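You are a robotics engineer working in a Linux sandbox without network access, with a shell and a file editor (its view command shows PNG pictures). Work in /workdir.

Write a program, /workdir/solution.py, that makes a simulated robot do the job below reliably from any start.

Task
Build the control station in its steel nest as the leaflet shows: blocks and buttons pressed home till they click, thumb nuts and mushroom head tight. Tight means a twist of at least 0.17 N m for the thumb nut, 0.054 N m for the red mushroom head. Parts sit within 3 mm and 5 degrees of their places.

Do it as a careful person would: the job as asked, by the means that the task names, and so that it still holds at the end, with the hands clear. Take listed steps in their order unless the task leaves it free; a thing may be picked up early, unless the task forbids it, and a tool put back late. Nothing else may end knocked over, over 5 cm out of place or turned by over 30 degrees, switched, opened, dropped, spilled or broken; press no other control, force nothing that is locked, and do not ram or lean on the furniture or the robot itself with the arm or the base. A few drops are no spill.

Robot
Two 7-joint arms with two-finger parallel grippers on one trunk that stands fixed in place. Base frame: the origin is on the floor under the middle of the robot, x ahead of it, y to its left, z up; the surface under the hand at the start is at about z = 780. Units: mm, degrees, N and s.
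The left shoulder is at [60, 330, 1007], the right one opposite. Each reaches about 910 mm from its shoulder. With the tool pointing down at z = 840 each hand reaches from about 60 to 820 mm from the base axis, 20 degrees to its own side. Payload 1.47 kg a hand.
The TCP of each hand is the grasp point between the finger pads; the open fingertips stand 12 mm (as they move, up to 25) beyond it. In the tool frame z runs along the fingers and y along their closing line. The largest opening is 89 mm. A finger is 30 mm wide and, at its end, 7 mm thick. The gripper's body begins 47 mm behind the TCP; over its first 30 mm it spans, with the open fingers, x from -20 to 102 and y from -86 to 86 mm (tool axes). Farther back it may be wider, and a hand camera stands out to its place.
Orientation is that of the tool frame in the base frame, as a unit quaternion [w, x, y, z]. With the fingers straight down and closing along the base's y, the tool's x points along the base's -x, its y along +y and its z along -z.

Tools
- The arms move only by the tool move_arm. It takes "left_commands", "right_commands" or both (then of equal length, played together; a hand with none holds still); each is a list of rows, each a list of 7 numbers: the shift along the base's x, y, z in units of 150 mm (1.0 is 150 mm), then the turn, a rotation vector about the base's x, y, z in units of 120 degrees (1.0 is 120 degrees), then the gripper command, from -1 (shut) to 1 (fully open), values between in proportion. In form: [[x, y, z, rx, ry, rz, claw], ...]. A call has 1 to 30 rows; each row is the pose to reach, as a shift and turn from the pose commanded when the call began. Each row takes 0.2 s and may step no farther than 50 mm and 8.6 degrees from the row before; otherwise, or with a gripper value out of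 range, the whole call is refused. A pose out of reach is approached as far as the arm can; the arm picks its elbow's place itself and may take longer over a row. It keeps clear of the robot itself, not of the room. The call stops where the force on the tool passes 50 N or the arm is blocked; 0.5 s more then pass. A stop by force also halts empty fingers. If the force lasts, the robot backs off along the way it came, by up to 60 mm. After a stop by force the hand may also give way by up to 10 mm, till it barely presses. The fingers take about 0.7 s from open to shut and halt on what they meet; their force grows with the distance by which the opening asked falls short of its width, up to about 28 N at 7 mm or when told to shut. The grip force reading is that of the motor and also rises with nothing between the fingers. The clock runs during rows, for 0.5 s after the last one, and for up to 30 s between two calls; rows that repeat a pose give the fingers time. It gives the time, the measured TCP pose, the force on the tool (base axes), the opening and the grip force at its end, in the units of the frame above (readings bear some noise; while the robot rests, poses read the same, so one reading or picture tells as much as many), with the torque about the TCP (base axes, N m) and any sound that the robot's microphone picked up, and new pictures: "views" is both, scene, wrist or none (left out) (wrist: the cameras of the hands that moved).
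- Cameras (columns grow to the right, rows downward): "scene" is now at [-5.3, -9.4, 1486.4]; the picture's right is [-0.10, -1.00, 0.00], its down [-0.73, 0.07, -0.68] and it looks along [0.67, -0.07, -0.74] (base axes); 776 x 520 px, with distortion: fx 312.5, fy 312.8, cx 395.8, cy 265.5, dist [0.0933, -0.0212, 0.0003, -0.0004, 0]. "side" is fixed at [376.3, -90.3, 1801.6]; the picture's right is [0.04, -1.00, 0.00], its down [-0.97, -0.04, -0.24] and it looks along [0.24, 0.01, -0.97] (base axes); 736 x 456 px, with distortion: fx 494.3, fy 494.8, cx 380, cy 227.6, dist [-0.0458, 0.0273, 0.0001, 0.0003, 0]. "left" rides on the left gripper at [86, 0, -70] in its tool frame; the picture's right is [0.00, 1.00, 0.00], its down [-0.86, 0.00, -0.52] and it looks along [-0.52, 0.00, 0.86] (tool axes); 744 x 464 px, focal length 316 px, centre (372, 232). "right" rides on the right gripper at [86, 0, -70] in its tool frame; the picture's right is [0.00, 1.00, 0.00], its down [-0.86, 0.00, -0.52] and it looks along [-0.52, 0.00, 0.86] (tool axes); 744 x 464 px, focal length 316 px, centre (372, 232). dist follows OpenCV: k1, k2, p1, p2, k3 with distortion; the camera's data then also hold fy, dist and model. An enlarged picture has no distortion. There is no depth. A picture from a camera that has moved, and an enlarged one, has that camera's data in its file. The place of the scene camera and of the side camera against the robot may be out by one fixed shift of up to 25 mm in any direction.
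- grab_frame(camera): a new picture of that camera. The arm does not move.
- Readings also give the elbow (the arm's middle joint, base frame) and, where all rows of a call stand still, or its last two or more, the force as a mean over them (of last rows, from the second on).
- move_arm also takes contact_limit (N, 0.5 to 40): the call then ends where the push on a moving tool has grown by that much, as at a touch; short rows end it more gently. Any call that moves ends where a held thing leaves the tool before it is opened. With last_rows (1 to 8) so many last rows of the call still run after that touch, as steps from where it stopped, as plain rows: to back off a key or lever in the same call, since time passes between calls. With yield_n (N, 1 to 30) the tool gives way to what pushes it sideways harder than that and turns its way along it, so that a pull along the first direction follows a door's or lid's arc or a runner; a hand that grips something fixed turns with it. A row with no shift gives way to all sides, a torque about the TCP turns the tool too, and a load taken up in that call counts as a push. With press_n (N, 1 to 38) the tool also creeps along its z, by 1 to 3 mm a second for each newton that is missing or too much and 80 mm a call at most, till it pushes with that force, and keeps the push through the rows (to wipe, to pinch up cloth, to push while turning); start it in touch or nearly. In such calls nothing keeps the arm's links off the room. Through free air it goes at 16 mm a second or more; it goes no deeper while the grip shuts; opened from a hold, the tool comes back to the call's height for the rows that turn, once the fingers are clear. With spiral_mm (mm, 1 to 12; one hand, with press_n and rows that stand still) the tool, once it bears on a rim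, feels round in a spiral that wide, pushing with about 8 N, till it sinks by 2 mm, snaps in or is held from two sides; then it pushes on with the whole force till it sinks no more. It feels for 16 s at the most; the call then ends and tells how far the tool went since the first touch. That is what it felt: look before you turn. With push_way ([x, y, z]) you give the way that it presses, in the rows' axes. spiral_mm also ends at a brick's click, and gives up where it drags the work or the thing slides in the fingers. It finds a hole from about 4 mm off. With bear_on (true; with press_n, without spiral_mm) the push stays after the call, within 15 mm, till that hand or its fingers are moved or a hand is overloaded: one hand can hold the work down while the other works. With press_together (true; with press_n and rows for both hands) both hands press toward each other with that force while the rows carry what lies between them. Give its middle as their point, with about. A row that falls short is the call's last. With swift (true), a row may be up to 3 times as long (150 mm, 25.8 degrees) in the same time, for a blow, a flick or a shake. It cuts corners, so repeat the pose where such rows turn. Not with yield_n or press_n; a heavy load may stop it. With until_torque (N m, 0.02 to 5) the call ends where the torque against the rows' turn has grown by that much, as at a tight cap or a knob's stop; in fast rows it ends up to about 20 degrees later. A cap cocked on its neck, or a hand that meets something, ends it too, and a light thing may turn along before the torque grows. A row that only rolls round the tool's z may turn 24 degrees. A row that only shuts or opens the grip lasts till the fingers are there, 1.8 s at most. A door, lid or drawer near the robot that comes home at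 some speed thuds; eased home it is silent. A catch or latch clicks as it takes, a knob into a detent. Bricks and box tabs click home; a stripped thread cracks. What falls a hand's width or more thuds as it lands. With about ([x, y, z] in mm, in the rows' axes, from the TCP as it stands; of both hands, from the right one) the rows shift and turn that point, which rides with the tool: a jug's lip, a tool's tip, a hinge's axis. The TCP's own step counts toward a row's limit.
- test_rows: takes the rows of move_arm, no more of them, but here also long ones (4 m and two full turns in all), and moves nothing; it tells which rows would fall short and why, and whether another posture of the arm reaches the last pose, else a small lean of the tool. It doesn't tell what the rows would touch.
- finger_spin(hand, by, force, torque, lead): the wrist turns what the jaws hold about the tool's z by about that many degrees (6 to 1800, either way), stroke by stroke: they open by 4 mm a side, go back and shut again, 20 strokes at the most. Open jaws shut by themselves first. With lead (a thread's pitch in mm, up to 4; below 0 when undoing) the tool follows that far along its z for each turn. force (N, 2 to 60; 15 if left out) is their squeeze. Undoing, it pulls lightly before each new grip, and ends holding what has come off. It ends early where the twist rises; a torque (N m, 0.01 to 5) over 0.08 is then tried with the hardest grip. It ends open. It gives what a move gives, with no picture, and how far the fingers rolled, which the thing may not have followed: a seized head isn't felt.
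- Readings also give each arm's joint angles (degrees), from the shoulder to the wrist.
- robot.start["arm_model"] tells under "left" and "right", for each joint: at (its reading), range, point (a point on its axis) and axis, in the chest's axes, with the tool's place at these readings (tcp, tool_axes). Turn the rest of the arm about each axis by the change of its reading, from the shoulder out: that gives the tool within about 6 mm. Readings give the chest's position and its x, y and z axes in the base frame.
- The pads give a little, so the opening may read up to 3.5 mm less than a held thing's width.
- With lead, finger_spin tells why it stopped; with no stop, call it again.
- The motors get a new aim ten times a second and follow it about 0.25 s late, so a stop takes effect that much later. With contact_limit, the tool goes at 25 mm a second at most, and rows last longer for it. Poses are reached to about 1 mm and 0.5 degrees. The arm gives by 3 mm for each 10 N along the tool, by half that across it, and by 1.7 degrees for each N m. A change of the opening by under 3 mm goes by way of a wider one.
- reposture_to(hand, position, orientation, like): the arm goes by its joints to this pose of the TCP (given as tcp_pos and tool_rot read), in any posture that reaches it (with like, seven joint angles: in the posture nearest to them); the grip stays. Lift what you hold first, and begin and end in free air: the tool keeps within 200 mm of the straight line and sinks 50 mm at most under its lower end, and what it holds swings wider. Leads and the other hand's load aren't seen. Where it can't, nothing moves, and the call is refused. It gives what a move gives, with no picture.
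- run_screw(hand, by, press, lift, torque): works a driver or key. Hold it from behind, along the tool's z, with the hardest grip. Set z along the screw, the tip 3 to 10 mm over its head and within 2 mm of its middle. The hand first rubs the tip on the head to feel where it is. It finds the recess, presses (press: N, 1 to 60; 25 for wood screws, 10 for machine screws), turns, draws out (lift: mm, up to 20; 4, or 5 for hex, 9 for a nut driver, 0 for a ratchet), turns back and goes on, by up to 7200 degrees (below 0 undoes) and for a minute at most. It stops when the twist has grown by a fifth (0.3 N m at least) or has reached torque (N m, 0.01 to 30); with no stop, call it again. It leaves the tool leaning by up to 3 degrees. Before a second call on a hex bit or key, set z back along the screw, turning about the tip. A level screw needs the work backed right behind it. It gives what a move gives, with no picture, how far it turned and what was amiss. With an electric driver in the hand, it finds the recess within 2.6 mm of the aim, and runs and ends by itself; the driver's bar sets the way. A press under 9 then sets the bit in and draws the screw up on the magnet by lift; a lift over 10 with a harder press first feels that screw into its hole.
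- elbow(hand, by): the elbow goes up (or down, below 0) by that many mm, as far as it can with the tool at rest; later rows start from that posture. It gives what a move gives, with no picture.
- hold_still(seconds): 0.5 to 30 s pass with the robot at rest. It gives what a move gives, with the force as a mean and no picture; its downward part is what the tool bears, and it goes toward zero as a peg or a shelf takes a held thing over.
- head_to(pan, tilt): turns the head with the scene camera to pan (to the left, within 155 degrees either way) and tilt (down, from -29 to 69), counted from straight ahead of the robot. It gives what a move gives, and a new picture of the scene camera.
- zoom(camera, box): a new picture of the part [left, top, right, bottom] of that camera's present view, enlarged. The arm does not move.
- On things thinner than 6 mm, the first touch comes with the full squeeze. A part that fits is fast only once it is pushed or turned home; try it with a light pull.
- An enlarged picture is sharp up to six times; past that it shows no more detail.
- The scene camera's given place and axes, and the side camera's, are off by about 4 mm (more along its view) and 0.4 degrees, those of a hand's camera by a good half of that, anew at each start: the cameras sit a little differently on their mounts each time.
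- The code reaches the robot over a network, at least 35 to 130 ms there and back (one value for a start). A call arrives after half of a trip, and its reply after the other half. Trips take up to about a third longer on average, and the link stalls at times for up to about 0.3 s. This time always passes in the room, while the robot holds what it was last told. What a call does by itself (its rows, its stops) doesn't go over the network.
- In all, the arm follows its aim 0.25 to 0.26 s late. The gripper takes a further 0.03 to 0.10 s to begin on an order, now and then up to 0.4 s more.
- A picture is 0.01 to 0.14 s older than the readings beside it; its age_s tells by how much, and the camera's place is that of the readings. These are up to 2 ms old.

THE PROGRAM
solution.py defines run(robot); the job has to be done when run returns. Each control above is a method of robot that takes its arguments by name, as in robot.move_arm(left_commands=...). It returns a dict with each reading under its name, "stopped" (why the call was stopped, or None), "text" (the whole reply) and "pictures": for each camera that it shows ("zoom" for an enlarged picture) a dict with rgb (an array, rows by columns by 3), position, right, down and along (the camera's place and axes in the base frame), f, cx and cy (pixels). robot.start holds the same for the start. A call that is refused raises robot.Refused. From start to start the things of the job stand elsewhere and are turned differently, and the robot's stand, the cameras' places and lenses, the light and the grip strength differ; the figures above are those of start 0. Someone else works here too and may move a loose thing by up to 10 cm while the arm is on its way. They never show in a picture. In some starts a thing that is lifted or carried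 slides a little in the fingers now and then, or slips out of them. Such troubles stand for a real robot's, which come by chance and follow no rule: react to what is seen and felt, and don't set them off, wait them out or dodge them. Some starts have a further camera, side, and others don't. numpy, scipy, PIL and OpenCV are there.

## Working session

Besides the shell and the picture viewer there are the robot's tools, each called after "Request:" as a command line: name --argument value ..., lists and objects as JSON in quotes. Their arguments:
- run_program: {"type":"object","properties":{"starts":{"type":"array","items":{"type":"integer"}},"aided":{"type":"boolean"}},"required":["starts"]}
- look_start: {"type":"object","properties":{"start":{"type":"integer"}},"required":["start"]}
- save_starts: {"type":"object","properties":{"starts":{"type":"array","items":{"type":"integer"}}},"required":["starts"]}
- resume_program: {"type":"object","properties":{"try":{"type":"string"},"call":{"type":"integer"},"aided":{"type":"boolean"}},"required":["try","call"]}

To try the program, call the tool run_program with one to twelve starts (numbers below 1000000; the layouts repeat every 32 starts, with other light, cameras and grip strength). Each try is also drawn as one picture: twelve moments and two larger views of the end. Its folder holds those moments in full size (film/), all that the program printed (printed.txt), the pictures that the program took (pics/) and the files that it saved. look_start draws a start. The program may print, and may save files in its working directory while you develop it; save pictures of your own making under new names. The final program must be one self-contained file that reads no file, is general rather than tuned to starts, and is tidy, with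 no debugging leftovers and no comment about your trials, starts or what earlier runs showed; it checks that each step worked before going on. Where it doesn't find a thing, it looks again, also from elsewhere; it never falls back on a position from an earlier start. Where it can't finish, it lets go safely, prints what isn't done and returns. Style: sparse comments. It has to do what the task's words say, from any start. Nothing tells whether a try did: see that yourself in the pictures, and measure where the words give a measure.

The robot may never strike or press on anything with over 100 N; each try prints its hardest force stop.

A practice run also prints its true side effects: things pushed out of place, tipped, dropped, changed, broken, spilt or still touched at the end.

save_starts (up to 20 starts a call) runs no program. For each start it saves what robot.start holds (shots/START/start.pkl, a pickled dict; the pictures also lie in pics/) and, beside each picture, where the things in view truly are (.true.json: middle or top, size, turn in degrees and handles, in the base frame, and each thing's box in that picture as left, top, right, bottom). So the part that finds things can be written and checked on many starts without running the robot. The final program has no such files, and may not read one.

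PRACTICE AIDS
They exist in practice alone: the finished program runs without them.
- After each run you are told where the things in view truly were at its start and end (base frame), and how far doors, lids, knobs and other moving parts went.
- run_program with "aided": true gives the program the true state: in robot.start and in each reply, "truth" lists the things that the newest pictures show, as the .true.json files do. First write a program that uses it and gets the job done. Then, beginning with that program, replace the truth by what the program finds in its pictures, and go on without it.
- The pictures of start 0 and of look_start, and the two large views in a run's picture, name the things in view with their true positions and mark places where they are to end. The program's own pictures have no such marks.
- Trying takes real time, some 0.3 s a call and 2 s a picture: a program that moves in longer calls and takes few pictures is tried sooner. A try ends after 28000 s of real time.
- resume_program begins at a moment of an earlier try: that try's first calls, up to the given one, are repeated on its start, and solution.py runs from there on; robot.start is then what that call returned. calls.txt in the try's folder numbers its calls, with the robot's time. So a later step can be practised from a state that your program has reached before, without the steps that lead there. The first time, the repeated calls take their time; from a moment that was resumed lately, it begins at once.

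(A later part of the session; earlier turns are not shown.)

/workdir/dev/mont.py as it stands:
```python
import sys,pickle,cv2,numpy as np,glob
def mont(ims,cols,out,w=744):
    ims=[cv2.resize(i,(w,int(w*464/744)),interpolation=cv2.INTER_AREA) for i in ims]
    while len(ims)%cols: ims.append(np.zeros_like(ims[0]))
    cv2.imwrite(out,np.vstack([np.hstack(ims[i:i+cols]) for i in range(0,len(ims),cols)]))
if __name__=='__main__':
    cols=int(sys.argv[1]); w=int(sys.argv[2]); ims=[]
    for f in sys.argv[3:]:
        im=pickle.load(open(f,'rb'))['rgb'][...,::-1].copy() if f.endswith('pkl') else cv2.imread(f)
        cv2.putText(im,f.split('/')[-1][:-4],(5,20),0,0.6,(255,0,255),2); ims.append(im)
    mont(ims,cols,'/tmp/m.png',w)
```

Request:
run_program --starts '[11,14]' --aided true

```text
start 11: the program ran to its end; ended at 198 s after 156 calls; force stops 0; side effects: none; picture: runs/012_start11/film.png
truly, at the start (base frame, mm): steel nest middle [434.0, 127.0, 789.0], turned 66.0 degrees; station box middle [490.0, 415.0, 817.0], turned -90.0 degrees; cable gland middle [653.0, 407.0, 794.0], turned 2.0 degrees; cable gland middle [743.0, 40.0, 790.0], turned 38.0 degrees; station cover middle [580.0, 415.0, 795.0], turned -90.0 degrees; green contact block middle [509.0, -109.0, 801.0], turned 161.0 degrees; blue lamp block middle [640.0, -90.0, 801.0], turned -68.0 degrees; red contact block middle [659.0, 96.0, 797.0], turned -144.0 degrees; thumb nut middle [601.0, 221.0, 788.0], turned 60.0 degrees; thumb nut middle [648.0, 152.0, 788.0], turned 124.0 degrees; green run button middle [558.0, -240.0, 797.0], turned 0.0 degrees; blue pilot lens middle [662.0, 36.0, 794.0], turned 76.0 degrees; stop actuator middle [585.0, 59.0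, 799.0], turned 76.0 degrees; red mushroom head middle [465.0, -185.0, 795.0], turned 117.0 degrees; button tray middle [558.0, -155.0, 787.0], turned -90.0 degrees; orange wooden block middle [478.0, -375.0, 802.0], turned -8.0 degrees
truly, at the end (base frame, mm): steel nest middle [434.0, 127.0, 789.0], turned 66.0 degrees; station box middle [492.0, 415.0, 817.0], turned -90.0 degrees; cable gland middle [655.0, 408.0, 794.0], turned 2.0 degrees; cable gland middle [743.0, 40.0, 790.0], turned 38.0 degrees; station cover middle [582.0, 427.0, 795.0], turned -90.0 degrees; green contact block middle [509.0, -109.0, 801.0], turned 161.0 degrees; blue lamp block middle [640.0, -90.0, 801.0], turned -68.0 degrees; red contact block middle [659.0, 96.0, 797.0], turned -144.0 degrees; thumb nut middle [601.0, 221.0, 788.0], turned 60.0 degrees; thumb nut middle [648.0, 152.0, 788.0], turned 124.0 degrees; green run button middle [558.0, -240.0, 797.0], turned 0.0 degrees; blue pilot lens middle [582.0, 427.0, 811.0], turned 75.0 degrees; stop actuator middle [581.0, 385.0, 815.0], turned 78.0 degrees; red mushroom head middle [559.0, 343.0, 817.0], turned 75.0 degrees; housing tray middle [560.0, 415.0, 787.0], turned -90.0 degrees; red wooden block middle [816.0, 329.0, 867.0], turned -8.0 degrees
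 859. ] yaw -135.9 z [ 0.015 -0.005] F [0.3, 0.2, -0.3] T [0.02, 0.0, -0.01] w 0.0 19.9 
roll 5 dj -5 dt 0.8 t 184.9 [580.6 372.  859. ] yaw -140.6 z [ 0.015 -0.005] F [-0.5, -0.4, 0.6] T [0.0, -0.02, -0.02] w 0.0 19.3 
roll 5 dj -5 dt 0.8 t 185.7 [580.6 372.  859. ] yaw -145.6 z [ 0.013 -0.009] F [-0.4, -0.4, 0.1] T [0.0, 0.03, -0.01] w 0.0 19.0 
roll 5 dj -5 dt 0.8 t 186.5 [580.4 371.9 858.7] yaw -150.7 z [ 0.017 -0.002] F [-0.5, -0.2, -1.1] T [-0.01, 0.02, 0.0] w 0.0 19.5 
roll 5 dj -5 dt 0.8 t 187.3 [580.2 373.  858.6] yaw -155.9 z [ 0.017 -0.003] F [0.7, -0.8, -0.8] T [0.01, 0.0, -0.01] w 0.0 19.7 
roll 5 dj -5 dt 0.8 t 188.1 [580.3 371.5 858.3] yaw -160.7 z [ 0.017 -0.003] F [0.6, 0.2, 0.0] T [0.0, -0.02, 0.03] w 0.0 18.8 
roll 5 dj -5 dt 0.8 t 188.9 [580.2 372.5 858.6] yaw -165.9 z [ 0.015 -0.004] F [-0.1, 0.6, 1.0] T [-0.01, 0.02, -0.01] w 0.0 18.9 
roll 5 dj -5 dt 0.8 t 189.7 [580.5 371.1 858.4] yaw -170.6 z [ 0.015 -0.007] F [0.3, 0.2, 0.1] T [-0.01, 0.01, -0.01] w 0.0 19.0 
roll 5 dj -5 dt 0.8 t 190.5 [581.  371.7 858.2] yaw -175.8 z [ 0.014 -0.001] F [-0.3, 0.5, 0.2] T [-0.05, -0.02, 0.0] w 0.0 20.1 
roll 5 dj -5 dt 0.8 t 191.3 [580.8 371.4 858.1] yaw 179.2 z [ 0.014 -0.004] F [-0.1, -0.2, 0.4] T [0.03, 0.03, -0.01] w 0.0 19.5 
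roll 5 dj -5 dt 0.8 t 192.1 [580.9 371.  858.3] yaw 174.3 z [ 0.014 -0.005] F [0.4, 0.0, 0.6] T [0.02, 0.0, -0.02] w 0.0 19.6 
roll 5 dj -5 dt 0.8 t 192.9 [580.8 371.1 858.3] yaw 169.2 z [ 0.014 -0.005] F [0.2, -0.3, 1.1] T [0.01, -0.03, 0.01] w 0.0 19.2 
roll 5 dj -5 dt 0.8 t 193.7 [580.9 371.2 858.3] yaw 164.3 z [ 0.02  -0.005] F [1.0, 0.4, -0.9] T [-0.01, -0.02, 0.01] w 0.0 18.7 
roll 5 dj -5 dt 0.8 t 194.5 [581.  371.2 858.2] yaw 159.3 z [ 0.019 -0.008] F [0.3, 0.3, -0.5] T [-0.03, 0.01, -0.02] w 0.0 19.6 
roll 5 dj -5 dt 0.8 t 195.3 [580.7 371.8 857.9] yaw 154.5 z [ 0.018 -0.002] F [0.0, -0.3, 0.0] T [0.01, 0.0, 0.0] w 0.0 19.4 
roll 5 dj -6 dt 0.8 t 196.1 [580.6 372.3 858.1] yaw 149.0 z [ 0.017 -0.007] F [-0.4, 0.1, 0.3] T [-0.04, -0.01, 0.02] w 0.0 18.8 
roll 5 dj -5 dt 0.8 t 196.9 [580.7 372.1 858.2] yaw 144.3 z [ 0.017 -0.007] F [0.0, 0.2, 0.7] T [-0.02, -0.02, -0.02] w 0.0 19.1 
roll 5 dj -5 dt 0.8 t 197.7 [580.6 371.8 858.1] yaw 139.3 z [ 0.016 -0.008] F [-0.4, -0.6, 0.3] T [0.05, -0.02, -0.03] w 0.0 19.0 
[('station cover', [582.0, 427.0, 795.0], -90.0, 0, [784.0, 806.0]), ('stop actuator', [581.0, 385.0, 815.0], 78.0, 0, [796.0, 834.0]), ('red mushroom head', [559.0, 343.0, 817.0], 75.0, 0, [806.0, 828.0])]

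start 14: the program ran to its end; ended at 140 s after 98 calls; force stops 0; side effects: cs nut1 is still touched; picture: runs/012_start14/film.png
truly, at the start (base frame, mm): steel nest middle [563.0, 130.0, 789.0], turned -90.0 degrees; station box middle [490.0, 415.0, 817.0], turned -90.0 degrees; cable gland middle [649.0, 422.0, 794.0], turned -139.0 degrees; cable gland middle [429.0, 239.0, 790.0], turned 50.0 degrees; station cover middle [580.0, 415.0, 795.0], turned -90.0 degrees; green contact block middle [414.0, -122.0, 797.0], turned 20.0 degrees; blue lamp block middle [571.0, -121.0, 801.0], turned -133.0 degrees; red contact block middle [484.0, -107.0, 801.0], turned -157.0 degrees; thumb nut middle [461.0, 96.0, 788.0], turned 124.0 degrees; thumb nut middle [665.0, 214.0, 788.0], turned -101.0 degrees; green run button middle [617.0, -223.0, 797.0], turned 100.0 degrees; blue pilot lens middle [646.0, 122.0, 794.0], turned 148.0 degrees; stop actuator middle [696.0, 138.0, 799.0], turned -93.0 degrees; red mushroom head middle [656.0, -152.0, 796.0], turned 54.0 degrees; button tray middle [558.0, -155.0, 787.0], turned -90.0 degrees; orange wooden block middle [441.0, -387.0, 802.0], turned -11.0 degrees
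truly, at the end (base frame, mm): steel nest middle [563.0, 130.0, 789.0], turned -90.0 degrees; station box middle [551.0, 386.0, 817.0], turned -142.0 degrees; cable gland middle [683.0, 347.0, 794.0], turned -102.0 degrees; cable gland middle [429.0, 239.0, 790.0], turned 50.0 degrees; station cover middle [641.0, 358.0, 795.0], turned -119.0 degrees; green contact block middle [414.0, -122.0, 797.0], turned 20.0 degrees; blue lamp block middle [571.0, -121.0, 801.0], turned -133.0 degrees; red contact block middle [484.0, -107.0, 801.0], turned -157.0 degrees; thumb nut middle [461.0, 96.0, 788.0], turned 124.0 degrees; thumb nut middle [488.0, 337.0, 844.0], turned -154.0 degrees; green run button middle [617.0, -223.0, 797.0], turned 100.0 degrees; blue pilot lens middle [646.0, 122.0, 794.0], turned 148.0 degrees; stop actuator middle [696.0, 138.0, 799.0], turned -93.0 degrees; red mushroom head middle [656.0, -152.0, 796.0], turned 54.0 degrees; housing tray middle [586.0, 394.0, 787.0], turned -102.0 degrees; yellow wooden block middle [434.0, -457.0, 802.0], turned 0.0 degrees
60.7] yaw -146.8 z [-0.015  0.016] F [-0.3, 0.7, -0.5] T [0.01, 0.03, 0.14] w 23.8 24.1 
roll 5 dj -5 dt 0.7 t 126.9 [488.8 336.1 860.7] yaw -151.6 z [-0.013  0.017] F [-0.3, 1.5, 0.1] T [0.09, 0.01, 0.24] w 23.8 24.3 
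roll 5 dj -5 dt 0.8 t 127.7 [488.9 336.3 860.7] yaw -156.3 z [-0.018  0.017] F [-0.2, 1.8, 1.0] T [0.0, 0.0, 0.31] w 23.8 24.9 
roll 5 dj -5 dt 0.8 t 128.5 [488.8 336.4 860.7] yaw -161.4 z [-0.017  0.017] F [-1.5, 0.6, -0.5] T [0.01, 0.02, 0.22] w 24.4 24.2 
roll 5 dj -5 dt 0.8 t 129.3 [489.1 336.8 860.7] yaw -166.6 z [-0.015  0.01 ] F [-0.5, 0.9, -0.1] T [0.01, 0.01, 0.21] w 25.0 24.4 
roll 5 dj -5 dt 0.8 t 130.1 [489.2 336.  860.5] yaw -171.8 z [-0.015  0.013] F [-0.5, 1.1, -0.3] T [-0.05, -0.03, 0.15] w 25.0 25.3 
roll 5 dj -5 dt 0.8 t 130.9 [489.2 336.1 860.4] yaw -176.9 z [-0.012  0.016] F [-0.6, 0.3, -0.1] T [-0.03, -0.01, 0.07] w 25.0 25.4 
roll 5 dj -5 dt 0.9 t 131.8 [488.9 336.  860.7] yaw 177.9 z [-0.018  0.012] F [0.1, -0.8, 0.2] T [-0.04, 0.06, -0.03] w 24.2 25.1 
roll 5 dj -5 dt 0.9 t 132.7 [488.8 336.1 860.3] yaw 173.1 z [-0.015  0.013] F [-0.2, 0.0, 0.5] T [0.01, -0.01, 0.1] w 24.2 24.4 
roll 5 dj -5 dt 0.9 t 133.6 [489.  335.7 860.5] yaw 168.4 z [-0.015  0.014] F [0.0, 0.7, -0.2] T [-0.04, 0.04, 0.32] w 24.2 25.1 
roll 5 dj -5 dt 0.8 t 134.4 [489.2 335.1 860.9] yaw 163.4 z [-0.014  0.016] F [-1.0, 1.0, -0.8] T [0.02, 0.02, 0.3] w 24.3 24.9 
roll 5 dj -5 dt 0.8 t 135.2 [489.1 335.6 860.7] yaw 158.3 z [-0.015  0.015] F [0.0, 0.5, 0.1] T [-0.01, 0.02, 0.21] w 24.6 25.1 
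roll 5 dj -5 dt 0.8 t 136.0 [488.9 335.5 860.7] yaw 153.3 z [-0.015  0.016] F [0.0, 0.3, 0.4] T [-0.05, 0.0, 0.16] w 24.6 24.9 
roll 5 dj -5 dt 0.8 t 136.8 [488.9 335.7 860.8] yaw 148.2 z [-0.015  0.015] F [-0.5, 0.1, 0.1] T [-0.02, 0.02, 0.11] w 24.6 24.8 
roll 5 dj -5 dt 0.9 t 137.7 [489.2 335.6 860.9] yaw 143.0 z [-0.015  0.013] F [0.9, -0.5, 0.5] T [-0.08, 0.02, 0.05] w 24.5 25.0 
roll 5 dj -5 dt 0.8 t 138.5 [489.3 335.7 860.6] yaw 137.9 z [-0.014  0.014] F [-0.7, -0.2, -0.6] T [-0.02, -0.01, 0.04] w 24.1 25.0 
roll 5 dj -4 dt 0.8 t 139.3 [488.6 336.3 860.2] yaw 133.6 z [-0.012  0.014] F [1.4, 0.1, -0.4] T [-0.01, -0.03, 0.24] w 23.6 24.8 
roll 5 dj -5 dt 0.8 t 140.1 [488.9 335.6 860.4] yaw 128.6 z [-0.016  0.017] F [0.5, 0.8, 0.0] T [0.04, -0.05, 0.27] w 24.4 24.9 
[('station box', [551.0, 386.0, 817.0], -142.0, 0, [784.0, 850.0]), ('thumb nut', [461.0, 96.0, 788.0], 124.0, 0, [780.0, 796.0]), ('thumb nut', [488.0, 337.0, 844.0], -154.0, 0, [836.0, 852.0])]
```

```bash
cd /workdir; cut -c1-200 runs/012_start11/printed.txt | head -110
```

```text
exact2 t 11.2 [662.2  35.7 816.4] yaw 89.8 z [-0.006  0.003] F [0.5, 0.3, 0.2] T [0.02, 0.02, 0.0] w 44.1 0.1 
grip t 12.6 [662.3  35.7 816.5] yaw 89.8 z [-0.006  0.003] F [0.1, -0.3, 0.5] T [0.01, 0.0, -0.01] w 28.9 23.4 
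up t 14.4 [662.6  36.1 930.2] yaw 89.8 z [-0.006  0.003] F [0.1, -0.7, 0.6] T [0.04, -0.02, 0.02] w 28.9 23.8 
exact2 t 22.1 [580.2 415.1 845.1] yaw 90.1 z [-0.006 -0.   ] F [1.5, -0.4, -0.3] T [0.02, 0.01, 0.03] w 28.9 24.4 
  pr t 23.3 [581.  415.3 842.7] yaw 89.7 z [ 0.001 -0.004] F [0.3, -0.7, -0.1] T [0.0, -0.01, 0.0] w 28.9 24.3 
  pr t 24.5 [581.1 415.1 841.3] yaw 89.7 z [ 0.001 -0.004] F [-0.2, -0.2, -1.3] T [0.0, 0.01, -0.02] w 28.9 23.7 
  pr t 25.7 [581.2 415.4 840.2] yaw 89.7 z [ 0.001 -0.004] F [0.1, -1.0, 0.6] T [0.01, 0.03, 0.04] w 28.9 23.7 
  pr t 26.9 [580.7 416.2 839.3] yaw 89.7 z [-0.    -0.003] F [0.9, 0.3, -0.1] T [-0.01, 0.0, -0.01] w 28.9 24.2 
  pr t 28.1 [580.9 415.2 837. ] yaw 89.7 z [ 0.001 -0.004] F [-0.4, -0.3, -0.1] T [0.0, -0.01, 0.03] w 28.9 24.1 
  pr t 29.3 [581.6 415.4 835.4] yaw 89.7 z [ 0.001 -0.004] F [-0.1, -0.1, 0.0] T [-0.06, -0.04, 0.02] w 28.9 23.7 
  pr t 30.5 [581.7 415.3 834.5] yaw 89.7 z [ 0.001 -0.004] F [-0.9, -0.5, 0.1] T [0.04, 0.03, 0.0] w 28.9 23.5 
  pr t 31.7 [581.5 415.4 833.7] yaw 89.7 z [ 0.001 -0.004] F [0.9, 0.2, 2.8] T [-0.04, 0.01, -0.03] w 28.9 23.8 
  pr t 32.9 [581.6 415.3 832.8] yaw 89.7 z [-0.001 -0.004] F [-0.6, -0.4, 2.7] T [0.05, 0.09, 0.0] w 28.9 23.7 ['heard: snap']
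  pr t 34.1 [581.8 415.3 832.7] yaw 89.7 z [-0.001 -0.004] F [-2.8, -0.6, 8.6] T [0.01, 0.18, 0.05] w 28.9 23.9 
  pr t 35.3 [582.1 415.4 832.7] yaw 89.8 z [-0.001 -0.004] F [-2.5, -0.6, 11.2] T [-0.01, 0.23, -0.01] w 28.9 24.2 
  pr t 36.5 [582.7 415.8 832.7] yaw 89.8 z [-0.001 -0.004] F [-4.4, -1.8, 14.0] T [-0.03, 0.33, 0.02] w 28.9 24.1 
  pr t 37.7 [582.8 415.8 832.7] yaw 89.8 z [-0.    -0.006] F [-3.4, -0.9, 15.0] T [-0.04, 0.29, 0.01] w 28.9 24.1 
  pr t 38.9 [583.5 416.  832.4] yaw 89.8 z [ 0.001 -0.004] F [-4.9, -1.5, 18.7] T [0.0, 0.27, -0.01] w 28.9 23.9 
  pr t 40.1 [584.4 416.  832.4] yaw 89.8 z [ 0.003 -0.006] F [-7.0, -1.4, 20.8] T [-0.05, 0.27, 0.02] w 28.9 24.0 
  pr t 41.3 [585.  416.4 832.5] yaw 89.7 z [ 0.007 -0.004] F [-6.3, -3.0, 22.3] T [-0.05, 0.24, -0.01] w 28.9 24.4 
  pr t 42.5 [586.5 416.8 832.6] yaw 89.7 z [ 0.011 -0.003] F [-4.7, -2.2, 23.4] T [-0.03, 0.19, 0.02] w 28.9 24.1 
  pr t 43.7 [586.6 416.9 832.5] yaw 89.7 z [ 0.014 -0.006] F [-5.9, -3.3, 27.1] T [-0.04, 0.18, -0.01] w 28.9 24.1 
  pr t 44.9 [586.7 417.  832.4] yaw 89.7 z [ 0.016 -0.004] F [-4.2, -2.7, 28.9] T [-0.05, 0.19, 0.01] w 28.9 23.7 
  pr t 46.1 [586.9 417.1 831. ] yaw 89.7 z [ 0.016 -0.001] F [-5.0, -1.0, 28.2] T [0.0, 0.17, -0.04] w 28.9 23.8 
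  pr t 47.3 [587.1 417.2 830.9] yaw 89.7 z [ 0.014 -0.003] F [-5.7, -1.7, 31.1] T [-0.02, 0.23, -0.04] w 28.9 23.7 
[('station cover', [588.0, 418.0, 795.0], -90.0, 0, [784.0, 806.0]), ('blue pilot lens', [588.0, 418.0, 811.0], 76.0, 0, [796.0, 825.0]), ('stop actuator', [585.0, 59.0, 799.0], 76.0, 0, [780.0, 818.0
exact2 t 59.4 [584.7  59.  818.7] yaw 89.6 z [0. 0.] F [0.5, 0.4, -0.8] T [0.0, 0.01, 0.0] w 43.8 0.0 
grip t 60.8 [584.7  59.  818.7] yaw 89.6 z [0. 0.] F [0.7, -0.1, -0.4] T [0.05, 0.0, -0.03] w 28.7 24.0 
up t 62.4 [585.8  60.4 930.4] yaw 89.7 z [0. 0.] F [-0.5, 0.5, -1.5] T [-0.05, 0.01, 0.0] w 28.7 23.8 
exact2 t 69.7 [580.2 373.  846.3] yaw 89.9 z [-0.003  0.   ] F [0.0, -1.0, -0.3] T [0.02, -0.03, 0.01] w 28.7 24.0 
  pr t 70.9 [581.8 373.4 844.7] yaw 89.9 z [-0.003  0.   ] F [0.6, -1.4, 0.7] T [0.0, 0.01, 0.0] w 28.7 23.9 
  pr t 72.1 [582.  373.5 844.6] yaw 89.9 z [-0.003  0.   ] F [0.7, 0.6, 2.1] T [0.02, 0.01, 0.04] w 28.7 23.5 
  pr t 73.3 [582.2 373.5 844.5] yaw 89.9 z [-0.004 -0.001] F [-1.3, 0.4, 6.6] T [-0.05, 0.02, 0.0] w 28.7 23.7 
  pr t 74.5 [582.5 373.7 844.3] yaw 89.8 z [-0.003 -0.003] F [-2.0, -0.3, 7.8] T [-0.09, 0.08, 0.0] w 28.7 24.2 
  pr t 75.7 [582.7 373.9 844.3] yaw 89.8 z [-0.    -0.003] F [-1.9, -1.4, 11.2] T [-0.07, 0.13, 0.0] w 28.7 23.6 
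  pr t 76.9 [583.8 374.2 844.4] yaw 89.8 z [-0.001 -0.004] F [-2.0, -1.4, 12.2] T [-0.09, 0.16, -0.04] w 28.7 23.9 
  pr t 78.1 [584.2 374.5 844.2] yaw 89.9 z [ 0.001 -0.001] F [-1.8, -0.8, 14.9] T [-0.05, 0.16, -0.01] w 28.7 25.0 
  pr t 79.3 [584.4 374.8 843.8] yaw 89.8 z [ 0.004 -0.001] F [-0.4, -1.8, 16.3] T [-0.04, 0.12, -0.03] w 28.7 23.8 
  pr t 80.5 [585.  375.  843.6] yaw 89.8 z [ 0.003 -0.003] F [-1.5, 0.0, 17.2] T [-0.03, 0.19, 0.01] w 28.7 24.2 
  pr t 81.7 [585.6 375.  843.5] yaw 89.8 z [ 0.003 -0.003] F [-2.1, -0.2, 19.6] T [0.0, 0.3, -0.03] w 28.7 24.1 
  pr t 82.9 [586.2 375.1 843.3] yaw 90.0 z [ 0.007 -0.004] F [-1.5, 0.8, 21.6] T [-0.02, 0.24, 0.03] w 28.7 24.0 
  pr t 84.1 [582.7 374.2 831.2] yaw 90.0 z [ 0.004 -0.001] F [-2.2, -1.0, 7.4] T [0.04, -0.15, -0.02] w 28.7 23.8 ['heard: snap']
  pr t 85.3 [582.7 374.2 831.2] yaw 90.0 z [ 0.006 -0.003] F [-3.3, -0.3, 12.0] T [0.06, -0.08, -0.04] w 28.7 24.0 
  pr t 86.5 [584.4 374.3 831. ] yaw 90.0 z [ 0.006 -0.003] F [-3.0, -1.3, 13.3] T [0.04, 0.0, -0.02] w 28.7 23.9 
  pr t 87.7 [584.5 374.4 831. ] yaw 90.0 z [ 0.006 -0.003] F [-3.8, -0.7, 16.5] T [0.02, 0.01, 0.06] w 28.7 23.9 
  pr t 88.9 [584.7 374.4 831. ] yaw 90.0 z [ 0.006 -0.003] F [-4.2, -0.4, 18.6] T [0.0, 0.08, -0.04] w 28.7 23.9 
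  pr t 90.1 [584.9 374.4 831. ] yaw 90.0 z [ 0.006 -0.003] F [-6.4, 0.3, 20.2] T [0.02, 0.08, 0.02] w 28.7 24.7 
  pr t 91.3 [585.1 374.4 831.2] yaw 90.2 z [ 0.004 -0.004] F [-6.1, -0.9, 21.5] T [-0.02, 0.15, 0.04] w 28.7 24.0 
  pr t 92.5 [585.3 374.4 831.2] yaw 90.2 z [ 0.006 -0.003] F [-7.0, -0.4, 24.7] T [-0.04, 0.26, -0.03] w 28.7 24.0 
  pr t 93.8 [585.5 374.5 831.2] yaw 90.2 z [ 0.006 -0.003] F [-6.9, 0.1, 26.2] T [0.0, 0.27, 0.02] w 28.7 24.1 
  pr t 95.0 [585.8 374.5 830.8] yaw 90.1 z [ 0.006 -0.006] F [-8.8, -2.4, 30.0] T [-0.02, 0.34, 0.08] w 28.7 23.5 
  pr t 96.2 [586.  374.6 830.7] yaw 90.1 z [ 0.006 -0.006] F [-7.4, -1.6, 30.8] T [0.01, 0.37, 0.02] w 28.7 23.7 
[('station cover', [585.0, 416.0, 795.0], -91.0, 0, [784.0, 806.0]), ('blue pilot lens', [585.0, 416.0, 811.0], 75.0, 0, [796.0, 825.0]), ('stop actuator', [585.0, 374.0, 815.0], 77.0, 0, [796.0, 834.
exact1 t 107.2 [ 464.9 -184.8  816.5] yaw -0.2 z [-0.    -0.004] F [-0.1, -0.1, -0.1] T [0.01, -0.03, -0.01] w 55.7 0.1 
grip t 108.6 [ 464.9 -184.9  816.4] yaw -0.3 z [-0.002  0.006] F [0.1, 0.3, -0.7] T [-0.03, 0.02, -0.01] w 39.7 24.3 
up t 110.2 [ 463.3 -184.1  929.6] yaw -0.2 z [0.    0.002] F [-0.7, 0.8, -0.1] T [0.02, 0.02, 0.02] w 39.7 24.0 
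exact0 t 115.7 [580.  373.  870.6] yaw 90.1 z [-0.004  0.001] F [0.6, 0.1, 0.2] T [-0.01, 0.01, 0.0] w 39.7 24.1 
  pr t 116.8 [579.8 373.1 869.8] yaw 90.0 z [-0.004  0.001] F [0.2, -0.6, 0.4] T [-0.04, -0.05, 0.0] w 39.7 23.7 
  pr t 118.1 [580.1 372.  868.9] yaw 90.0 z [-0.001  0.001] F [0.1, -0.4, -0.9] T [0.0, -0.03, -0.02] w 39.7 24.3 
  pr t 119.3 [580.1 371.9 866.8] yaw 90.0 z [-0.001  0.001] F [0.6, 0.0, 0.1] T [-0.02, 0.02, 0.05] w 39.7 24.1 
  pr t 120.5 [581.5 371.6 866.7] yaw 90.0 z [0.    0.003] F [0.0, 0.0, 3.9] T [0.0, -0.01, -0.01] w 39.7 24.1 
  pr t 121.7 [581.7 371.4 866.6] yaw 90.2 z [-0.     0.003] F [-0.4, 1.2, 5.2] T [0.03, 0.0, -0.01] w 39.7 23.6 
[('stop actuator', [586.0, 374.0, 815.0], 78.0, 0, [796.0, 834.0]), ('red mushroom head', [582.0, 372.0, 845.0], -153.0, 0, [834.0, 856.0])]
roll 246 dj -69 dt 3.4 t 127.1 [579.9 372.8 862.2] yaw -36.5 z [-0.003  0.003] F [-0.5, 0.5, 0.3] T [-0.02, -0.02, -0.01] w 47.6 0.1 
shut t 128.7 [580.  372.6 861.1] yaw -36.5 z [-0.003  0.005] F [-0.4, 0.2, 0.7] T [0.02, 0.03, 0.01] w 0.0 19.1 
j7 -175.5
roll -10 dj 10 dt 0.8 t 130.9 [580.  372.3 861. ] yaw -26.3 z [-0.003  0.003] F [-0.7, 1.2, 0.9] T [0.01, 0.0, -0.02] w 47.5 0.0 
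sign -1.0
roll -306 dj 305 dt 3.2 t 135.1 [579.5 373.1 860.9] yaw -80.7 z [-0.002  0.001] F [0.8, 0.5, 0.8] T [-0.02, 0.05, -0.01] w 47.5 0.0 
shut t 136.7 [579.4 373.4 860.7] yaw -80.7 z [-0.002  0.001] F [0.4, 0.0, -0.2] T [0.03, -0.03, 0.03] w 0.3 17.2 
roll 280 dj -280 dt 3.0 t 139.7 [579.8 372.  861.3] yaw -0.9 z [-0.004 -0.004] F [-0.5, 0.1, 0.4] T [-0.02, -0.01, -0.04] w 0.3 17.4 
[('stop actuator', [586.0, 374.0, 815.0], 78.0, 0, [796.0, 834.0]), ('red mushroom head', [563.0, 332.0, 817.0], 75.0, 0, [806.0, 828.0])]
roll -280 dj 280 dt 3.0 t 144.2 [580.8 371.5 861.1] yaw -80.9 z [ 0.002 -0.001] F [0.6, -0.3, -0.3] T [0.02, 0.01, 0.02] w 48.0 0.0 
shut t 145.8 [580.5 371.5 859.6] yaw -81.1 z [ 0.004 -0.001] F [0.1, -0.8, -0.5] T [0.04, -0.02, 0.0] w 0.0 18.4 
roll 280 dj -280 dt 3.0 t 148.8 [580.9 372.3 860.5] yaw -1.3 z [ 0.004 -0.008] F [-0.6, 0.2, -0.9] T [0.02, 0.0, -0.03] w 0.0 18.8 
[('stop actuator', [586.0, 374.0, 815.0], 78.0, 0, [796.0, 834.0]), ('red mushroom head', [563.0, 332.0, 817.0], 75.0, 0, [806.0, 828.0])]
roll -280 dj 280 dt 3.0 t 153.4 [580.  372.8 859.1] yaw -80.6 z [ 0.008 -0.006] F [0.1, -0.5, -0.8] T [0.02, 0.02, -0.01] w 47.7 0.1 
shut t 155.0 [580.1 372.7 860.4] yaw -80.7 z [ 0.008 -0.006] F [-0.4, -0.5, 0.9] T [-0.01, -0.03, -0.01] w 0.0 19.1 
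roll 280 dj -280 dt 3.0 t 158.0 [580.8 372.8 859.6] yaw -1.3 z [ 0.014 -0.01 ] F [-0.4, -1.1, 0.2] T [0.0, -0.01, 0.01] w 0.0 19.4 
[('stop actuator', [586.0, 374.0, 815.0], 78.0, 0, [796.0, 834.0]), ('red mushroom head', [563.0, 332.0, 817.0], 75.0, 0, [806.0, 828.0])]
roll -280 dj 281 dt 3.0 t 162.5 [580.1 370.7 859.2] yaw -80.2 z [ 0.013 -0.003] F [0.7, -0.4, 0.0] T [0.0, 0.0, -0.01] w 47.9 0.0 
shut t 164.3 [580.2 371.  859.2] yaw -80.3 z [ 0.013 -0.003] F [0.1, 0.8, 0.2] T [0.01, 0.03, -0.02] w 0.0 19.7 
roll 280 dj -280 dt 3.0 t 167.3 [580.3 372.4 858.5] yaw -0.8 z [ 0.014 -0.004] F [-0.1, -0.3, 0.3] T [0.02, 0.03, 0.0] w 0.0 19.5 
[('stop actuator', [584.0, 373.0, 815.0], 77.0, 0, [796.0, 834.0]), ('red mushroom head', [561.0, 332.0, 817.0], 75.0, 0, [806.0, 828.0])]
roll -280 dj 280 dt 3.1 t 171.9 [580.1 371.7 858.8] yaw -80.7 z [ 0.017 -0.001] F [-1.1, 0.5, 0.6] T [0.01, 0.01, -0.02] w 47.6 0.1 
shut t 173.5 [580.4 371.9 858.6] yaw -80.8 z [0.018 0.   ] F [-0.3, 0.4, 2.0] T [0.05, -0.03, 0.02] w 0.0 18.3 
roll 280 dj -18 dt 1.1 t 174.6 [580.6 371.3 858.7] yaw -99.2 z [ 0.015 -0.003] F [-0.2, -0.1, 0.5] T [0.01, 0.04, -0.04] w 0.0 19.5 ['stopped in row 3 (left hand): the held thing left the tool; the co
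[('stop actuator', [580.0, 385.0, 815.0], 76.0, 0, [796.0, 834.0]), ('red mushroom head', [556.0, 345.0, 817.0], 73.0, 0, [806.0, 828.0])]
roll 2 dj -2 dt 0.8 t 176.9 [579.9 372.1 858.5] yaw -100.7 z [ 0.018 -0.003] F [-0.2, 0.4, -1.2] T [0.01, 0.01, 0.04] w 47.3 0.0 
shut t 178.5 [579.9 372.1 858.7] yaw -100.7 z [ 0.018 -0.003] F [0.5, 0.3, 0.2] T [0.05, 0.01, -0.01] w 0.0 19.2 
roll 5 dj -5 dt 0.8 t 179.3 [579.8 372.  858.7] yaw -105.8 z [ 0.015 -0.004] F [-0.6, -0.4, -0.2] T [0.01, 0.0, 0.04] w 0.0 19.5 
roll 5 dj -5 dt 0.8 t 180.1 [579.9 371.8 858.7] yaw -110.8 z [0.013 0.002] F [1.2, -0.4, -0.2] T [0.0, 0.01, 0.02] w 0.0 19.4 
roll 5 dj -5 dt 0.8 t 180.9 [580.4 372.  858.6] yaw -115.9 z [ 0.014 -0.   ] F [0.3, -0.3, 0.5] T [-0.02, 0.02, -0.01] w 0.0 19.7 
roll 5 dj -5 dt 0.8 t 181.7 [580.5 371.9 858.7] yaw -120.8 z [ 0.014 -0.001] F [-0.1, -0.7, -0.3] T [0.02, 0.03, 0.02] w 0.0 19.2 
roll 5 dj -5 dt 0.8 t 182.5 [580.6 371.9 858.8] yaw -126.0 z [ 0.014 -0.002] F [-0.1, -0.7, -1.1] T [0.02, -0.02, 0.03] w 0.0 18.8 
roll 5 dj -5 dt 0.8 t 183.3 [580.6 371.8 858.9] yaw -131.0 z [ 0.014 -0.002] F [0.1, 0.5, -0.5] T [0.0, 0.04, 0.0] w 0.0 19.3 
roll 5 dj -5 dt 0.8 t 184.1 [580.4 371.9 859. ] yaw -135.9 z [ 0.015 -0.005] F [0.3, 0.2, -0.3] T [0.02, 0.0, -0.01] w 0.0 19.9 
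roll 5 dj -5 dt 0.8 t 184.9 [580.6 372.  859. ] yaw -140.6 z [ 0.015 -0.005] F [-0.5, -0.4, 0.6] T [0.0, -0.02, -0.02] w 0.0 19.3 
roll 5 dj -5 dt 0.8 t 185.7 [580.6 372.  859. ] yaw -145.6 z [ 0.013 -0.009] F [-0.4, -0.4, 0.1] T [0.0, 0.03, -0.01] w 0.0 19.0 
roll 5 dj -5 dt 0.8 t 186.5 [580.4 371.9 858.7] yaw -150.7 z [ 0.017 -0.002] F [-0.5, -0.2, -1.1] T [-0.01, 0.02, 0.0] w 0.0 19.5 
roll 5 dj -5 dt 0.8 t 187.3 [580.2 373.  858.6] yaw -155.9 z [ 0.017 -0.003] F [0.7, -0.8, -0.8] T [0.01, 0.0, -0.01] w 0.0 19.7 
roll 5 dj -5 dt 0.8 t 188.1 [580.3 371.5 858.3] yaw -160.7 z [ 0.017 -0.003] F [0.6, 0.2, 0.0] T [0.0, -0.02, 0.03] w 0.0 18.8 
roll 5 dj -5 dt 0.8 t 188.9 [580.2 372.5 858.6] yaw -165.9 z [ 0.015 -0.004] F [-0.1, 0.6, 1.0] T [-0.01, 0.02, -0.01] w 0.0 18.9 
roll 5 dj -5 dt 0.8 t 189.7 [580.5 371.1 858.4] yaw -170.6 z [ 0.015 -0.007] F [0.3, 0.2, 0.1] T [-0.01, 0.01, -0.01] w 0.0 19.0 
roll 5 dj -5 dt 0.8 t 190.5 [581.  371.7 858.2] yaw -175.8 z [ 0.014 -0.001] F [-0.3, 0.5, 0.2] T [-0.05, -0.02, 0.0] w 0.0 20.1 
roll 5 dj -5 dt 0.8 t 191.3 [580.8 371.4 858.1] yaw 179.2 z [ 0.014 -0.004] F [-0.1, -0.2, 0.4] T [0.03, 0.03, -0.01] w 0.0 19.5 
roll 5 dj -5 dt 0.8 t 192.1 [580.9 371.  858.3] yaw 174.3 z [ 0.014 -0.005] F [0.4, 0.0, 0.6] T [0.02, 0.0, -0.02] w 0.0 19.6 
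roll 5 dj -5 dt 0.8 t 192.9 [580.8 371.1 858.3] yaw 169.2 z [ 0.014 -0.005] F [0.2, -0.3, 1.1] T [0.01, -0.03, 0.01] w 0.0 19.2 
roll 5 dj -5 dt 0.8 t 193.7 [580.9 371.2 858.3] yaw 164.3 z [ 0.02  -0.005] F [1.0, 0.4, -0.9] T [-0.01, -0.02, 0.01] w 0.0 18.7 
roll 5 dj -5 dt 0.8 t 194.5 [581.  371.2 858.2] yaw 159.3 z [ 0.019 -0.008] F [0.3, 0.3, -0.5] T [-0.03, 0.01, -0.02] w 0.0 19.6 
```

```bash
cd /workdir; cut -c1-200 runs/012_start14/printed.txt | head -75; python3 dev/mont.py 3 600 runs/012_start11/z*.pkl
```

```text
exact2 t 16.2 [665.  213.9 808.9] yaw 90.3 z [ 0.001 -0.001] F [-0.4, 1.4, 0.1] T [-0.01, 0.01, 0.0] w 44.4 0.1 
grip t 17.6 [664.9 214.2 809.2] yaw 90.2 z [-0.007  0.007] F [-0.6, 0.2, 0.1] T [0.03, 0.03, -0.01] w 24.7 24.9 
up t 19.2 [662.7 214.  929.3] yaw 90.3 z [-0.001  0.004] F [0.9, -0.7, 0.6] T [-0.05, 0.02, -0.01] w 24.7 25.0 
exact2 t 25.6 [490.  335.5 881.8] yaw 89.8 z [-0.007  0.001] F [0.4, 1.2, -0.5] T [0.0, 0.01, 0.03] w 24.7 25.2 
  pr t 26.8 [489.2 335.4 880.3] yaw 89.8 z [-0.007  0.001] F [0.9, 0.5, 0.0] T [-0.02, 0.0, -0.01] w 24.7 24.9 
  pr t 27.9 [489.5 335.4 879. ] yaw 89.8 z [-0.007  0.001] F [0.2, 0.5, -1.1] T [-0.01, 0.01, 0.01] w 24.7 25.5 
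  pr t 29.1 [489.7 335.5 876.7] yaw 89.8 z [-0.007  0.001] F [0.0, 0.1, -0.5] T [0.01, -0.03, -0.02] w 24.7 24.8 
  pr t 30.3 [490.1 335.5 875.4] yaw 89.8 z [-0.007  0.001] F [-0.7, -0.1, -0.5] T [0.03, -0.01, -0.01] w 24.7 25.2 
  pr t 31.5 [490.1 335.5 874.2] yaw 89.8 z [-0.007  0.001] F [0.3, 0.1, -0.8] T [0.0, -0.03, -0.02] w 24.7 25.0 
  pr t 32.7 [490.  335.4 873.1] yaw 89.8 z [-0.007  0.001] F [-0.3, -0.6, -0.7] T [0.01, 0.0, 0.0] w 24.7 25.1 
  pr t 33.9 [489.9 335.2 871.2] yaw 89.8 z [-0.006  0.003] F [-0.2, -0.1, 1.2] T [0.05, -0.05, 0.0] w 24.7 25.1 
  pr t 35.1 [489.9 335.2 871.1] yaw 89.8 z [-0.006  0.003] F [0.0, 0.2, 2.3] T [0.02, -0.08, 0.03] w 24.7 25.2 
  pr t 36.3 [489.6 335.1 870.9] yaw 89.8 z [-0.004  0.004] F [-0.3, 0.8, 5.5] T [-0.01, -0.06, -0.01] w 24.7 25.3 
[('station box', [490.0, 416.0, 817.0], -90.0, 0, [784.0, 850.0]), ('thumb nut', [461.0, 96.0, 788.0], 124.0, 0, [780.0, 796.0]), ('thumb nut', [490.0, 336.0, 850.0], -102.0, 0, [842.0, 858.0])]
roll 231 dj -84 dt 4.4 t 42.4 [489.6 335.  867.9] yaw -47.6 z [-0.008  0.001] F [0.2, -0.6, -0.8] T [0.03, -0.02, -0.03] w 31.8 0.1 
shut t 43.8 [489.7 335.9 867.9] yaw -47.6 z [-0.007  0.003] F [0.2, -1.4, 2.5] T [0.04, -0.08, -0.02] w 24.9 24.6 
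j7 -175.3
roll -10 dj 10 dt 0.7 t 45.7 [488.9 335.9 866.3] yaw -37.5 z [-0.008  0.003] F [-0.2, 0.8, 0.1] T [-0.01, -0.04, 0.0] w 31.5 0.1 
sign -1.0
roll -306 dj 303 dt 3.2 t 49.9 [489.8 335.9 866.6] yaw -91.9 z [-0.007  0.002] F [-0.5, -0.9, 0.4] T [-0.01, 0.02, 0.0] w 31.5 0.1 
shut t 51.3 [490.1 335.4 866.8] yaw -91.9 z [-0.007  0.002] F [-0.4, 0.0, 2.0] T [0.01, 0.05, 0.02] w 24.8 25.5 
roll 280 dj -277 dt 3.0 t 54.3 [489.5 335.7 866.3] yaw -12.2 z [-0.008  0.003] F [0.7, 0.2, -0.9] T [-0.02, 0.01, 0.03] w 24.4 25.0 
[('thumb nut', [461.0, 96.0, 788.0], 124.0, 0, [780.0, 796.0]), ('thumb nut', [487.0, 336.0, 849.0], -19.0, 0, [841.0, 857.0])]
roll -280 dj 278 dt 3.0 t 58.6 [489.8 335.8 866.1] yaw -91.5 z [-0.01   0.002] F [-0.2, 0.1, 0.0] T [0.0, 0.01, 0.03] w 32.3 0.0 
shut t 60.0 [489.9 335.4 866. ] yaw -91.5 z [-0.011  0.   ] F [-1.0, 0.3, 2.1] T [-0.02, 0.01, 0.0] w 23.6 25.2 
roll 280 dj -277 dt 3.0 t 63.0 [489.9 335.3 865. ] yaw -11.8 z [-0.012  0.005] F [-0.1, -0.2, 0.0] T [-0.01, 0.0, 0.04] w 23.6 25.0 
[('thumb nut', [461.0, 96.0, 788.0], 124.0, 0, [780.0, 796.0]), ('thumb nut', [489.0, 336.0, 848.0], 61.0, 0, [840.0, 857.0])]
roll -280 dj 277 dt 3.0 t 67.2 [489.2 335.4 865.3] yaw -91.8 z [-0.014  0.006] F [-0.2, 0.0, -0.8] T [0.0, 0.01, 0.01] w 31.8 0.1 
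shut t 68.8 [489.3 335.5 865.2] yaw -91.9 z [-0.014  0.006] F [0.6, -0.4, 2.4] T [0.02, -0.03, 0.02] w 24.0 24.9 
roll 280 dj -277 dt 3.0 t 71.8 [489.  335.7 864.3] yaw -12.1 z [-0.011  0.007] F [0.3, -1.4, -0.3] T [0.04, 0.0, 0.02] w 24.0 25.1 
[('thumb nut', [461.0, 96.0, 788.0], 124.0, 0, [780.0, 796.0]), ('thumb nut', [489.0, 336.0, 848.0], 139.0, 0, [840.0, 856.0])]
roll -280 dj 278 dt 3.0 t 76.1 [489.7 335.5 863.9] yaw -91.8 z [-0.013  0.013] F [-0.2, 0.0, -0.3] T [0.02, 0.02, 0.05] w 32.4 0.1 
shut t 77.5 [489.7 335.5 864.2] yaw -91.9 z [-0.013  0.013] F [0.0, 0.0, 1.3] T [-0.03, -0.02, 0.06] w 25.2 24.7 
roll 280 dj -278 dt 3.0 t 80.5 [489.3 336.  863.7] yaw -12.1 z [-0.013  0.009] F [-0.2, 0.5, -0.2] T [-0.08, -0.03, 0.02] w 25.2 24.5 
[('thumb nut', [461.0, 96.0, 788.0], 124.0, 0, [780.0, 796.0]), ('thumb nut', [489.0, 336.0, 847.0], -142.0, 1, [839.0, 856.0])]
roll -280 dj 277 dt 3.0 t 85.2 [489.9 335.6 863.3] yaw -92.1 z [-0.013  0.007] F [-0.5, -0.8, 0.0] T [0.02, -0.01, -0.04] w 31.4 0.1 
shut t 86.5 [489.8 335.2 863.9] yaw -92.3 z [-0.013  0.007] F [-0.7, 0.0, 2.2] T [0.0, 0.03, 0.0] w 24.9 25.0 
roll 280 dj -278 dt 3.0 t 89.5 [489.7 335.8 863.1] yaw -12.5 z [-0.011  0.011] F [0.5, 0.2, 0.1] T [-0.03, -0.01, 0.0] w 24.9 24.6 
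[('thumb nut', [461.0, 96.0, 788.0], 124.0, 0, [780.0, 796.0]), ('thumb nut', [489.0, 336.0, 846.0], -60.0, 0, [838.0, 854.0])]
roll -280 dj 279 dt 3.0 t 93.8 [490.1 335.6 863. ] yaw -91.5 z [-0.013  0.013] F [-0.4, -0.1, 0.2] T [0.0, 0.01, 0.02] w 31.8 0.0 
shut t 95.2 [490.  335.5 863.1] yaw -91.9 z [-0.01   0.013] F [0.2, -0.1, 2.2] T [0.0, -0.02, 0.02] w 24.1 24.8 
roll 280 dj -278 dt 3.0 t 98.2 [489.  335.3 862.7] yaw -12.1 z [-0.011  0.007] F [0.5, 0.5, 2.5] T [-0.06, -0.07, 0.03] w 24.1 25.3 
[('thumb nut', [461.0, 96.0, 788.0], 124.0, 0, [780.0, 796.0]), ('thumb nut', [488.0, 336.0, 846.0], 22.0, 1, [837.0, 854.0])]
roll -280 dj 278 dt 3.0 t 102.5 [490.  335.9 861.8] yaw -92.0 z [-0.015  0.013] F [0.9, 1.5, -0.1] T [-0.01, 0.02, -0.02] w 32.0 0.1 
shut t 103.9 [489.9 335.5 862. ] yaw -92.0 z [-0.015  0.013] F [-0.5, -0.2, 2.3] T [-0.04, -0.03, 0.03] w 24.2 24.7 
roll 280 dj -278 dt 3.0 t 106.9 [489.5 335.7 861.5] yaw -12.1 z [-0.017  0.014] F [-0.9, -0.4, 0.5] T [-0.04, -0.05, 0.01] w 24.0 24.7 
[('thumb nut', [461.0, 96.0, 788.0], 124.0, 0, [780.0, 796.0]), ('thumb nut', [489.0, 336.0, 845.0], 99.0, 0, [837.0, 853.0])]
roll -280 dj 278 dt 3.0 t 111.1 [490.2 336.4 861. ] yaw -91.8 z [-0.015  0.013] F [0.1, 0.7, 0.1] T [-0.01, -0.02, 0.02] w 31.8 0.0 
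shut t 112.5 [490.4 335.5 860.8] yaw -91.9 z [-0.013  0.013] F [-0.2, 0.6, 1.9] T [0.07, -0.02, 0.01] w 25.0 25.0 
roll 280 dj -225 dt 2.8 t 115.3 [488.8 335.9 860.8] yaw 40.9 z [-0.014  0.014] F [-0.6, 0.3, -0.3] T [-0.01, -0.04, 0.05] w 25.0 24.9 ['stopped in row 11 (left hand): the torque grew by the amount ask
[('thumb nut', [461.0, 96.0, 788.0], 124.0, 0, [780.0, 796.0]), ('thumb nut', [488.0, 336.0, 845.0], -119.0, 1, [836.0, 853.0])]
roll -207 dj 206 dt 2.6 t 119.2 [488.6 335.7 860.5] yaw -111.9 z [-0.016  0.016] F [-0.1, -0.2, -0.5] T [0.02, 0.02, 0.01] w 31.4 0.2 
shut t 120.6 [488.9 335.3 860.5] yaw -112.0 z [-0.016  0.016] F [0.3, 0.4, 0.4] T [-0.01, 0.0, 0.01] w 24.1 25.0 
roll 5 dj -5 dt 0.8 t 121.4 [488.6 335.3 861.1] yaw -117.1 z [-0.015  0.017] F [-0.3, -0.5, 0.4] T [-0.02, 0.02, 0.02] w 24.0 24.7 
roll 5 dj -5 dt 0.8 t 122.2 [488.8 335.4 860.7] yaw -121.9 z [-0.011  0.017] F [-0.6, 0.1, 0.5] T [-0.02, -0.04, 0.02] w 24.0 24.9 
roll 5 dj -5 dt 0.8 t 123.0 [489.  335.4 860.8] yaw -126.9 z [-0.013  0.016] F [-0.4, 0.8, 0.6] T [-0.03, -0.02, 0.14] w 24.0 24.6 
roll 5 dj -5 dt 0.8 t 123.8 [488.7 335.4 861. ] yaw -131.7 z [-0.021  0.017] F [-1.7, 0.9, 0.8] T [0.02, 0.07, 0.2] w 23.8 25.2 
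roll 5 dj -5 dt 0.8 t 124.6 [488.4 335.3 861. ] yaw -136.7 z [-0.02   0.018] F [-0.4, 1.2, 0.2] T [0.02, 0.04, 0.21] w 23.8 25.3 
roll 5 dj -5 dt 0.8 t 125.4 [488.9 335.5 860.9] yaw -141.7 z [-0.018  0.015] F [-0.9, -0.3, 0.2] T [0.02, 0.01, 0.21] w 23.8 24.6 
roll 5 dj -5 dt 0.8 t 126.2 [489.2 335.4 860.7] yaw -146.8 z [-0.015  0.016] F [-0.3, 0.7, -0.5] T [0.01, 0.03, 0.14] w 23.8 24.1 
roll 5 dj -5 dt 0.7 t 126.9 [488.8 336.1 860.7] yaw -151.6 z [-0.013  0.017] F [-0.3, 1.5, 0.1] T [0.09, 0.01, 0.24] w 23.8 24.3 
roll 5 dj -5 dt 0.8 t 127.7 [488.9 336.3 860.7] yaw -156.3 z [-0.018  0.017] F [-0.2, 1.8, 1.0] T [0.0, 0.0, 0.31] w 23.8 24.9 
roll 5 dj -5 dt 0.8 t 128.5 [488.8 336.4 860.7] yaw -161.4 z [-0.017  0.017] F [-1.5, 0.6, -0.5] T [0.01, 0.02, 0.22] w 24.4 24.2 
roll 5 dj -5 dt 0.8 t 129.3 [489.1 336.8 860.7] yaw -166.6 z [-0.015  0.01 ] F [-0.5, 0.9, -0.1] T [0.01, 0.01, 0.21] w 25.0 24.4 
roll 5 dj -5 dt 0.8 t 130.1 [489.2 336.  860.5] yaw -171.8 z [-0.015  0.013] F [-0.5, 1.1, -0.3] T [-0.05, -0.03, 0.15] w 25.0 25.3 
roll 5 dj -5 dt 0.8 t 130.9 [489.2 336.1 860.4] yaw -176.9 z [-0.012  0.016] F [-0.6, 0.3, -0.1] T [-0.03, -0.01, 0.07] w 25.0 25.4 
roll 5 dj -5 dt 0.9 t 131.8 [488.9 336.  860.7] yaw 177.9 z [-0.018  0.012] F [0.1, -0.8, 0.2] T [-0.04, 0.06, -0.03] w 24.2 25.1 
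roll 5 dj -5 dt 0.9 t 132.7 [488.8 336.1 860.3] yaw 173.1 z [-0.015  0.013] F [-0.2, 0.0, 0.5] T [0.01, -0.01, 0.1] w 24.2 24.4 
roll 5 dj -5 dt 0.9 t 133.6 [489.  335.7 860.5] yaw 168.4 z [-0.015  0.014] F [0.0, 0.7, -0.2] T [-0.04, 0.04, 0.32] w 24.2 25.1 
roll 5 dj -5 dt 0.8 t 134.4 [489.2 335.1 860.9] yaw 163.4 z [-0.014  0.016] F [-1.0, 1.0, -0.8] T [0.02, 0.02, 0.3] w 24.3 24.9 
roll 5 dj -5 dt 0.8 t 135.2 [489.1 335.6 860.7] yaw 158.3 z [-0.015  0.015] F [0.0, 0.5, 0.1] T [-0.01, 0.02, 0.21] w 24.6 25.1 
roll 5 dj -5 dt 0.8 t 136.0 [488.9 335.5 860.7] yaw 153.3 z [-0.015  0.016] F [0.0, 0.3, 0.4] T [-0.05, 0.0, 0.16] w 24.6 24.9 
roll 5 dj -5 dt 0.8 t 136.8 [488.9 335.7 860.8] yaw 148.2 z [-0.015  0.015] F [-0.5, 0.1, 0.1] T [-0.02, 0.02, 0.11] w 24.6 24.8 
roll 5 dj -5 dt 0.9 t 137.7 [489.2 335.6 860.9] yaw 143.0 z [-0.015  0.013] F [0.9, -0.5, 0.5] T [-0.08, 0.02, 0.05] w 24.5 25.0 
roll 5 dj -5 dt 0.8 t 138.5 [489.3 335.7 860.6] yaw 137.9 z [-0.014  0.014] F [-0.7, -0.2, -0.6] T [-0.02, -0.01, 0.04] w 24.1 25.0 
```

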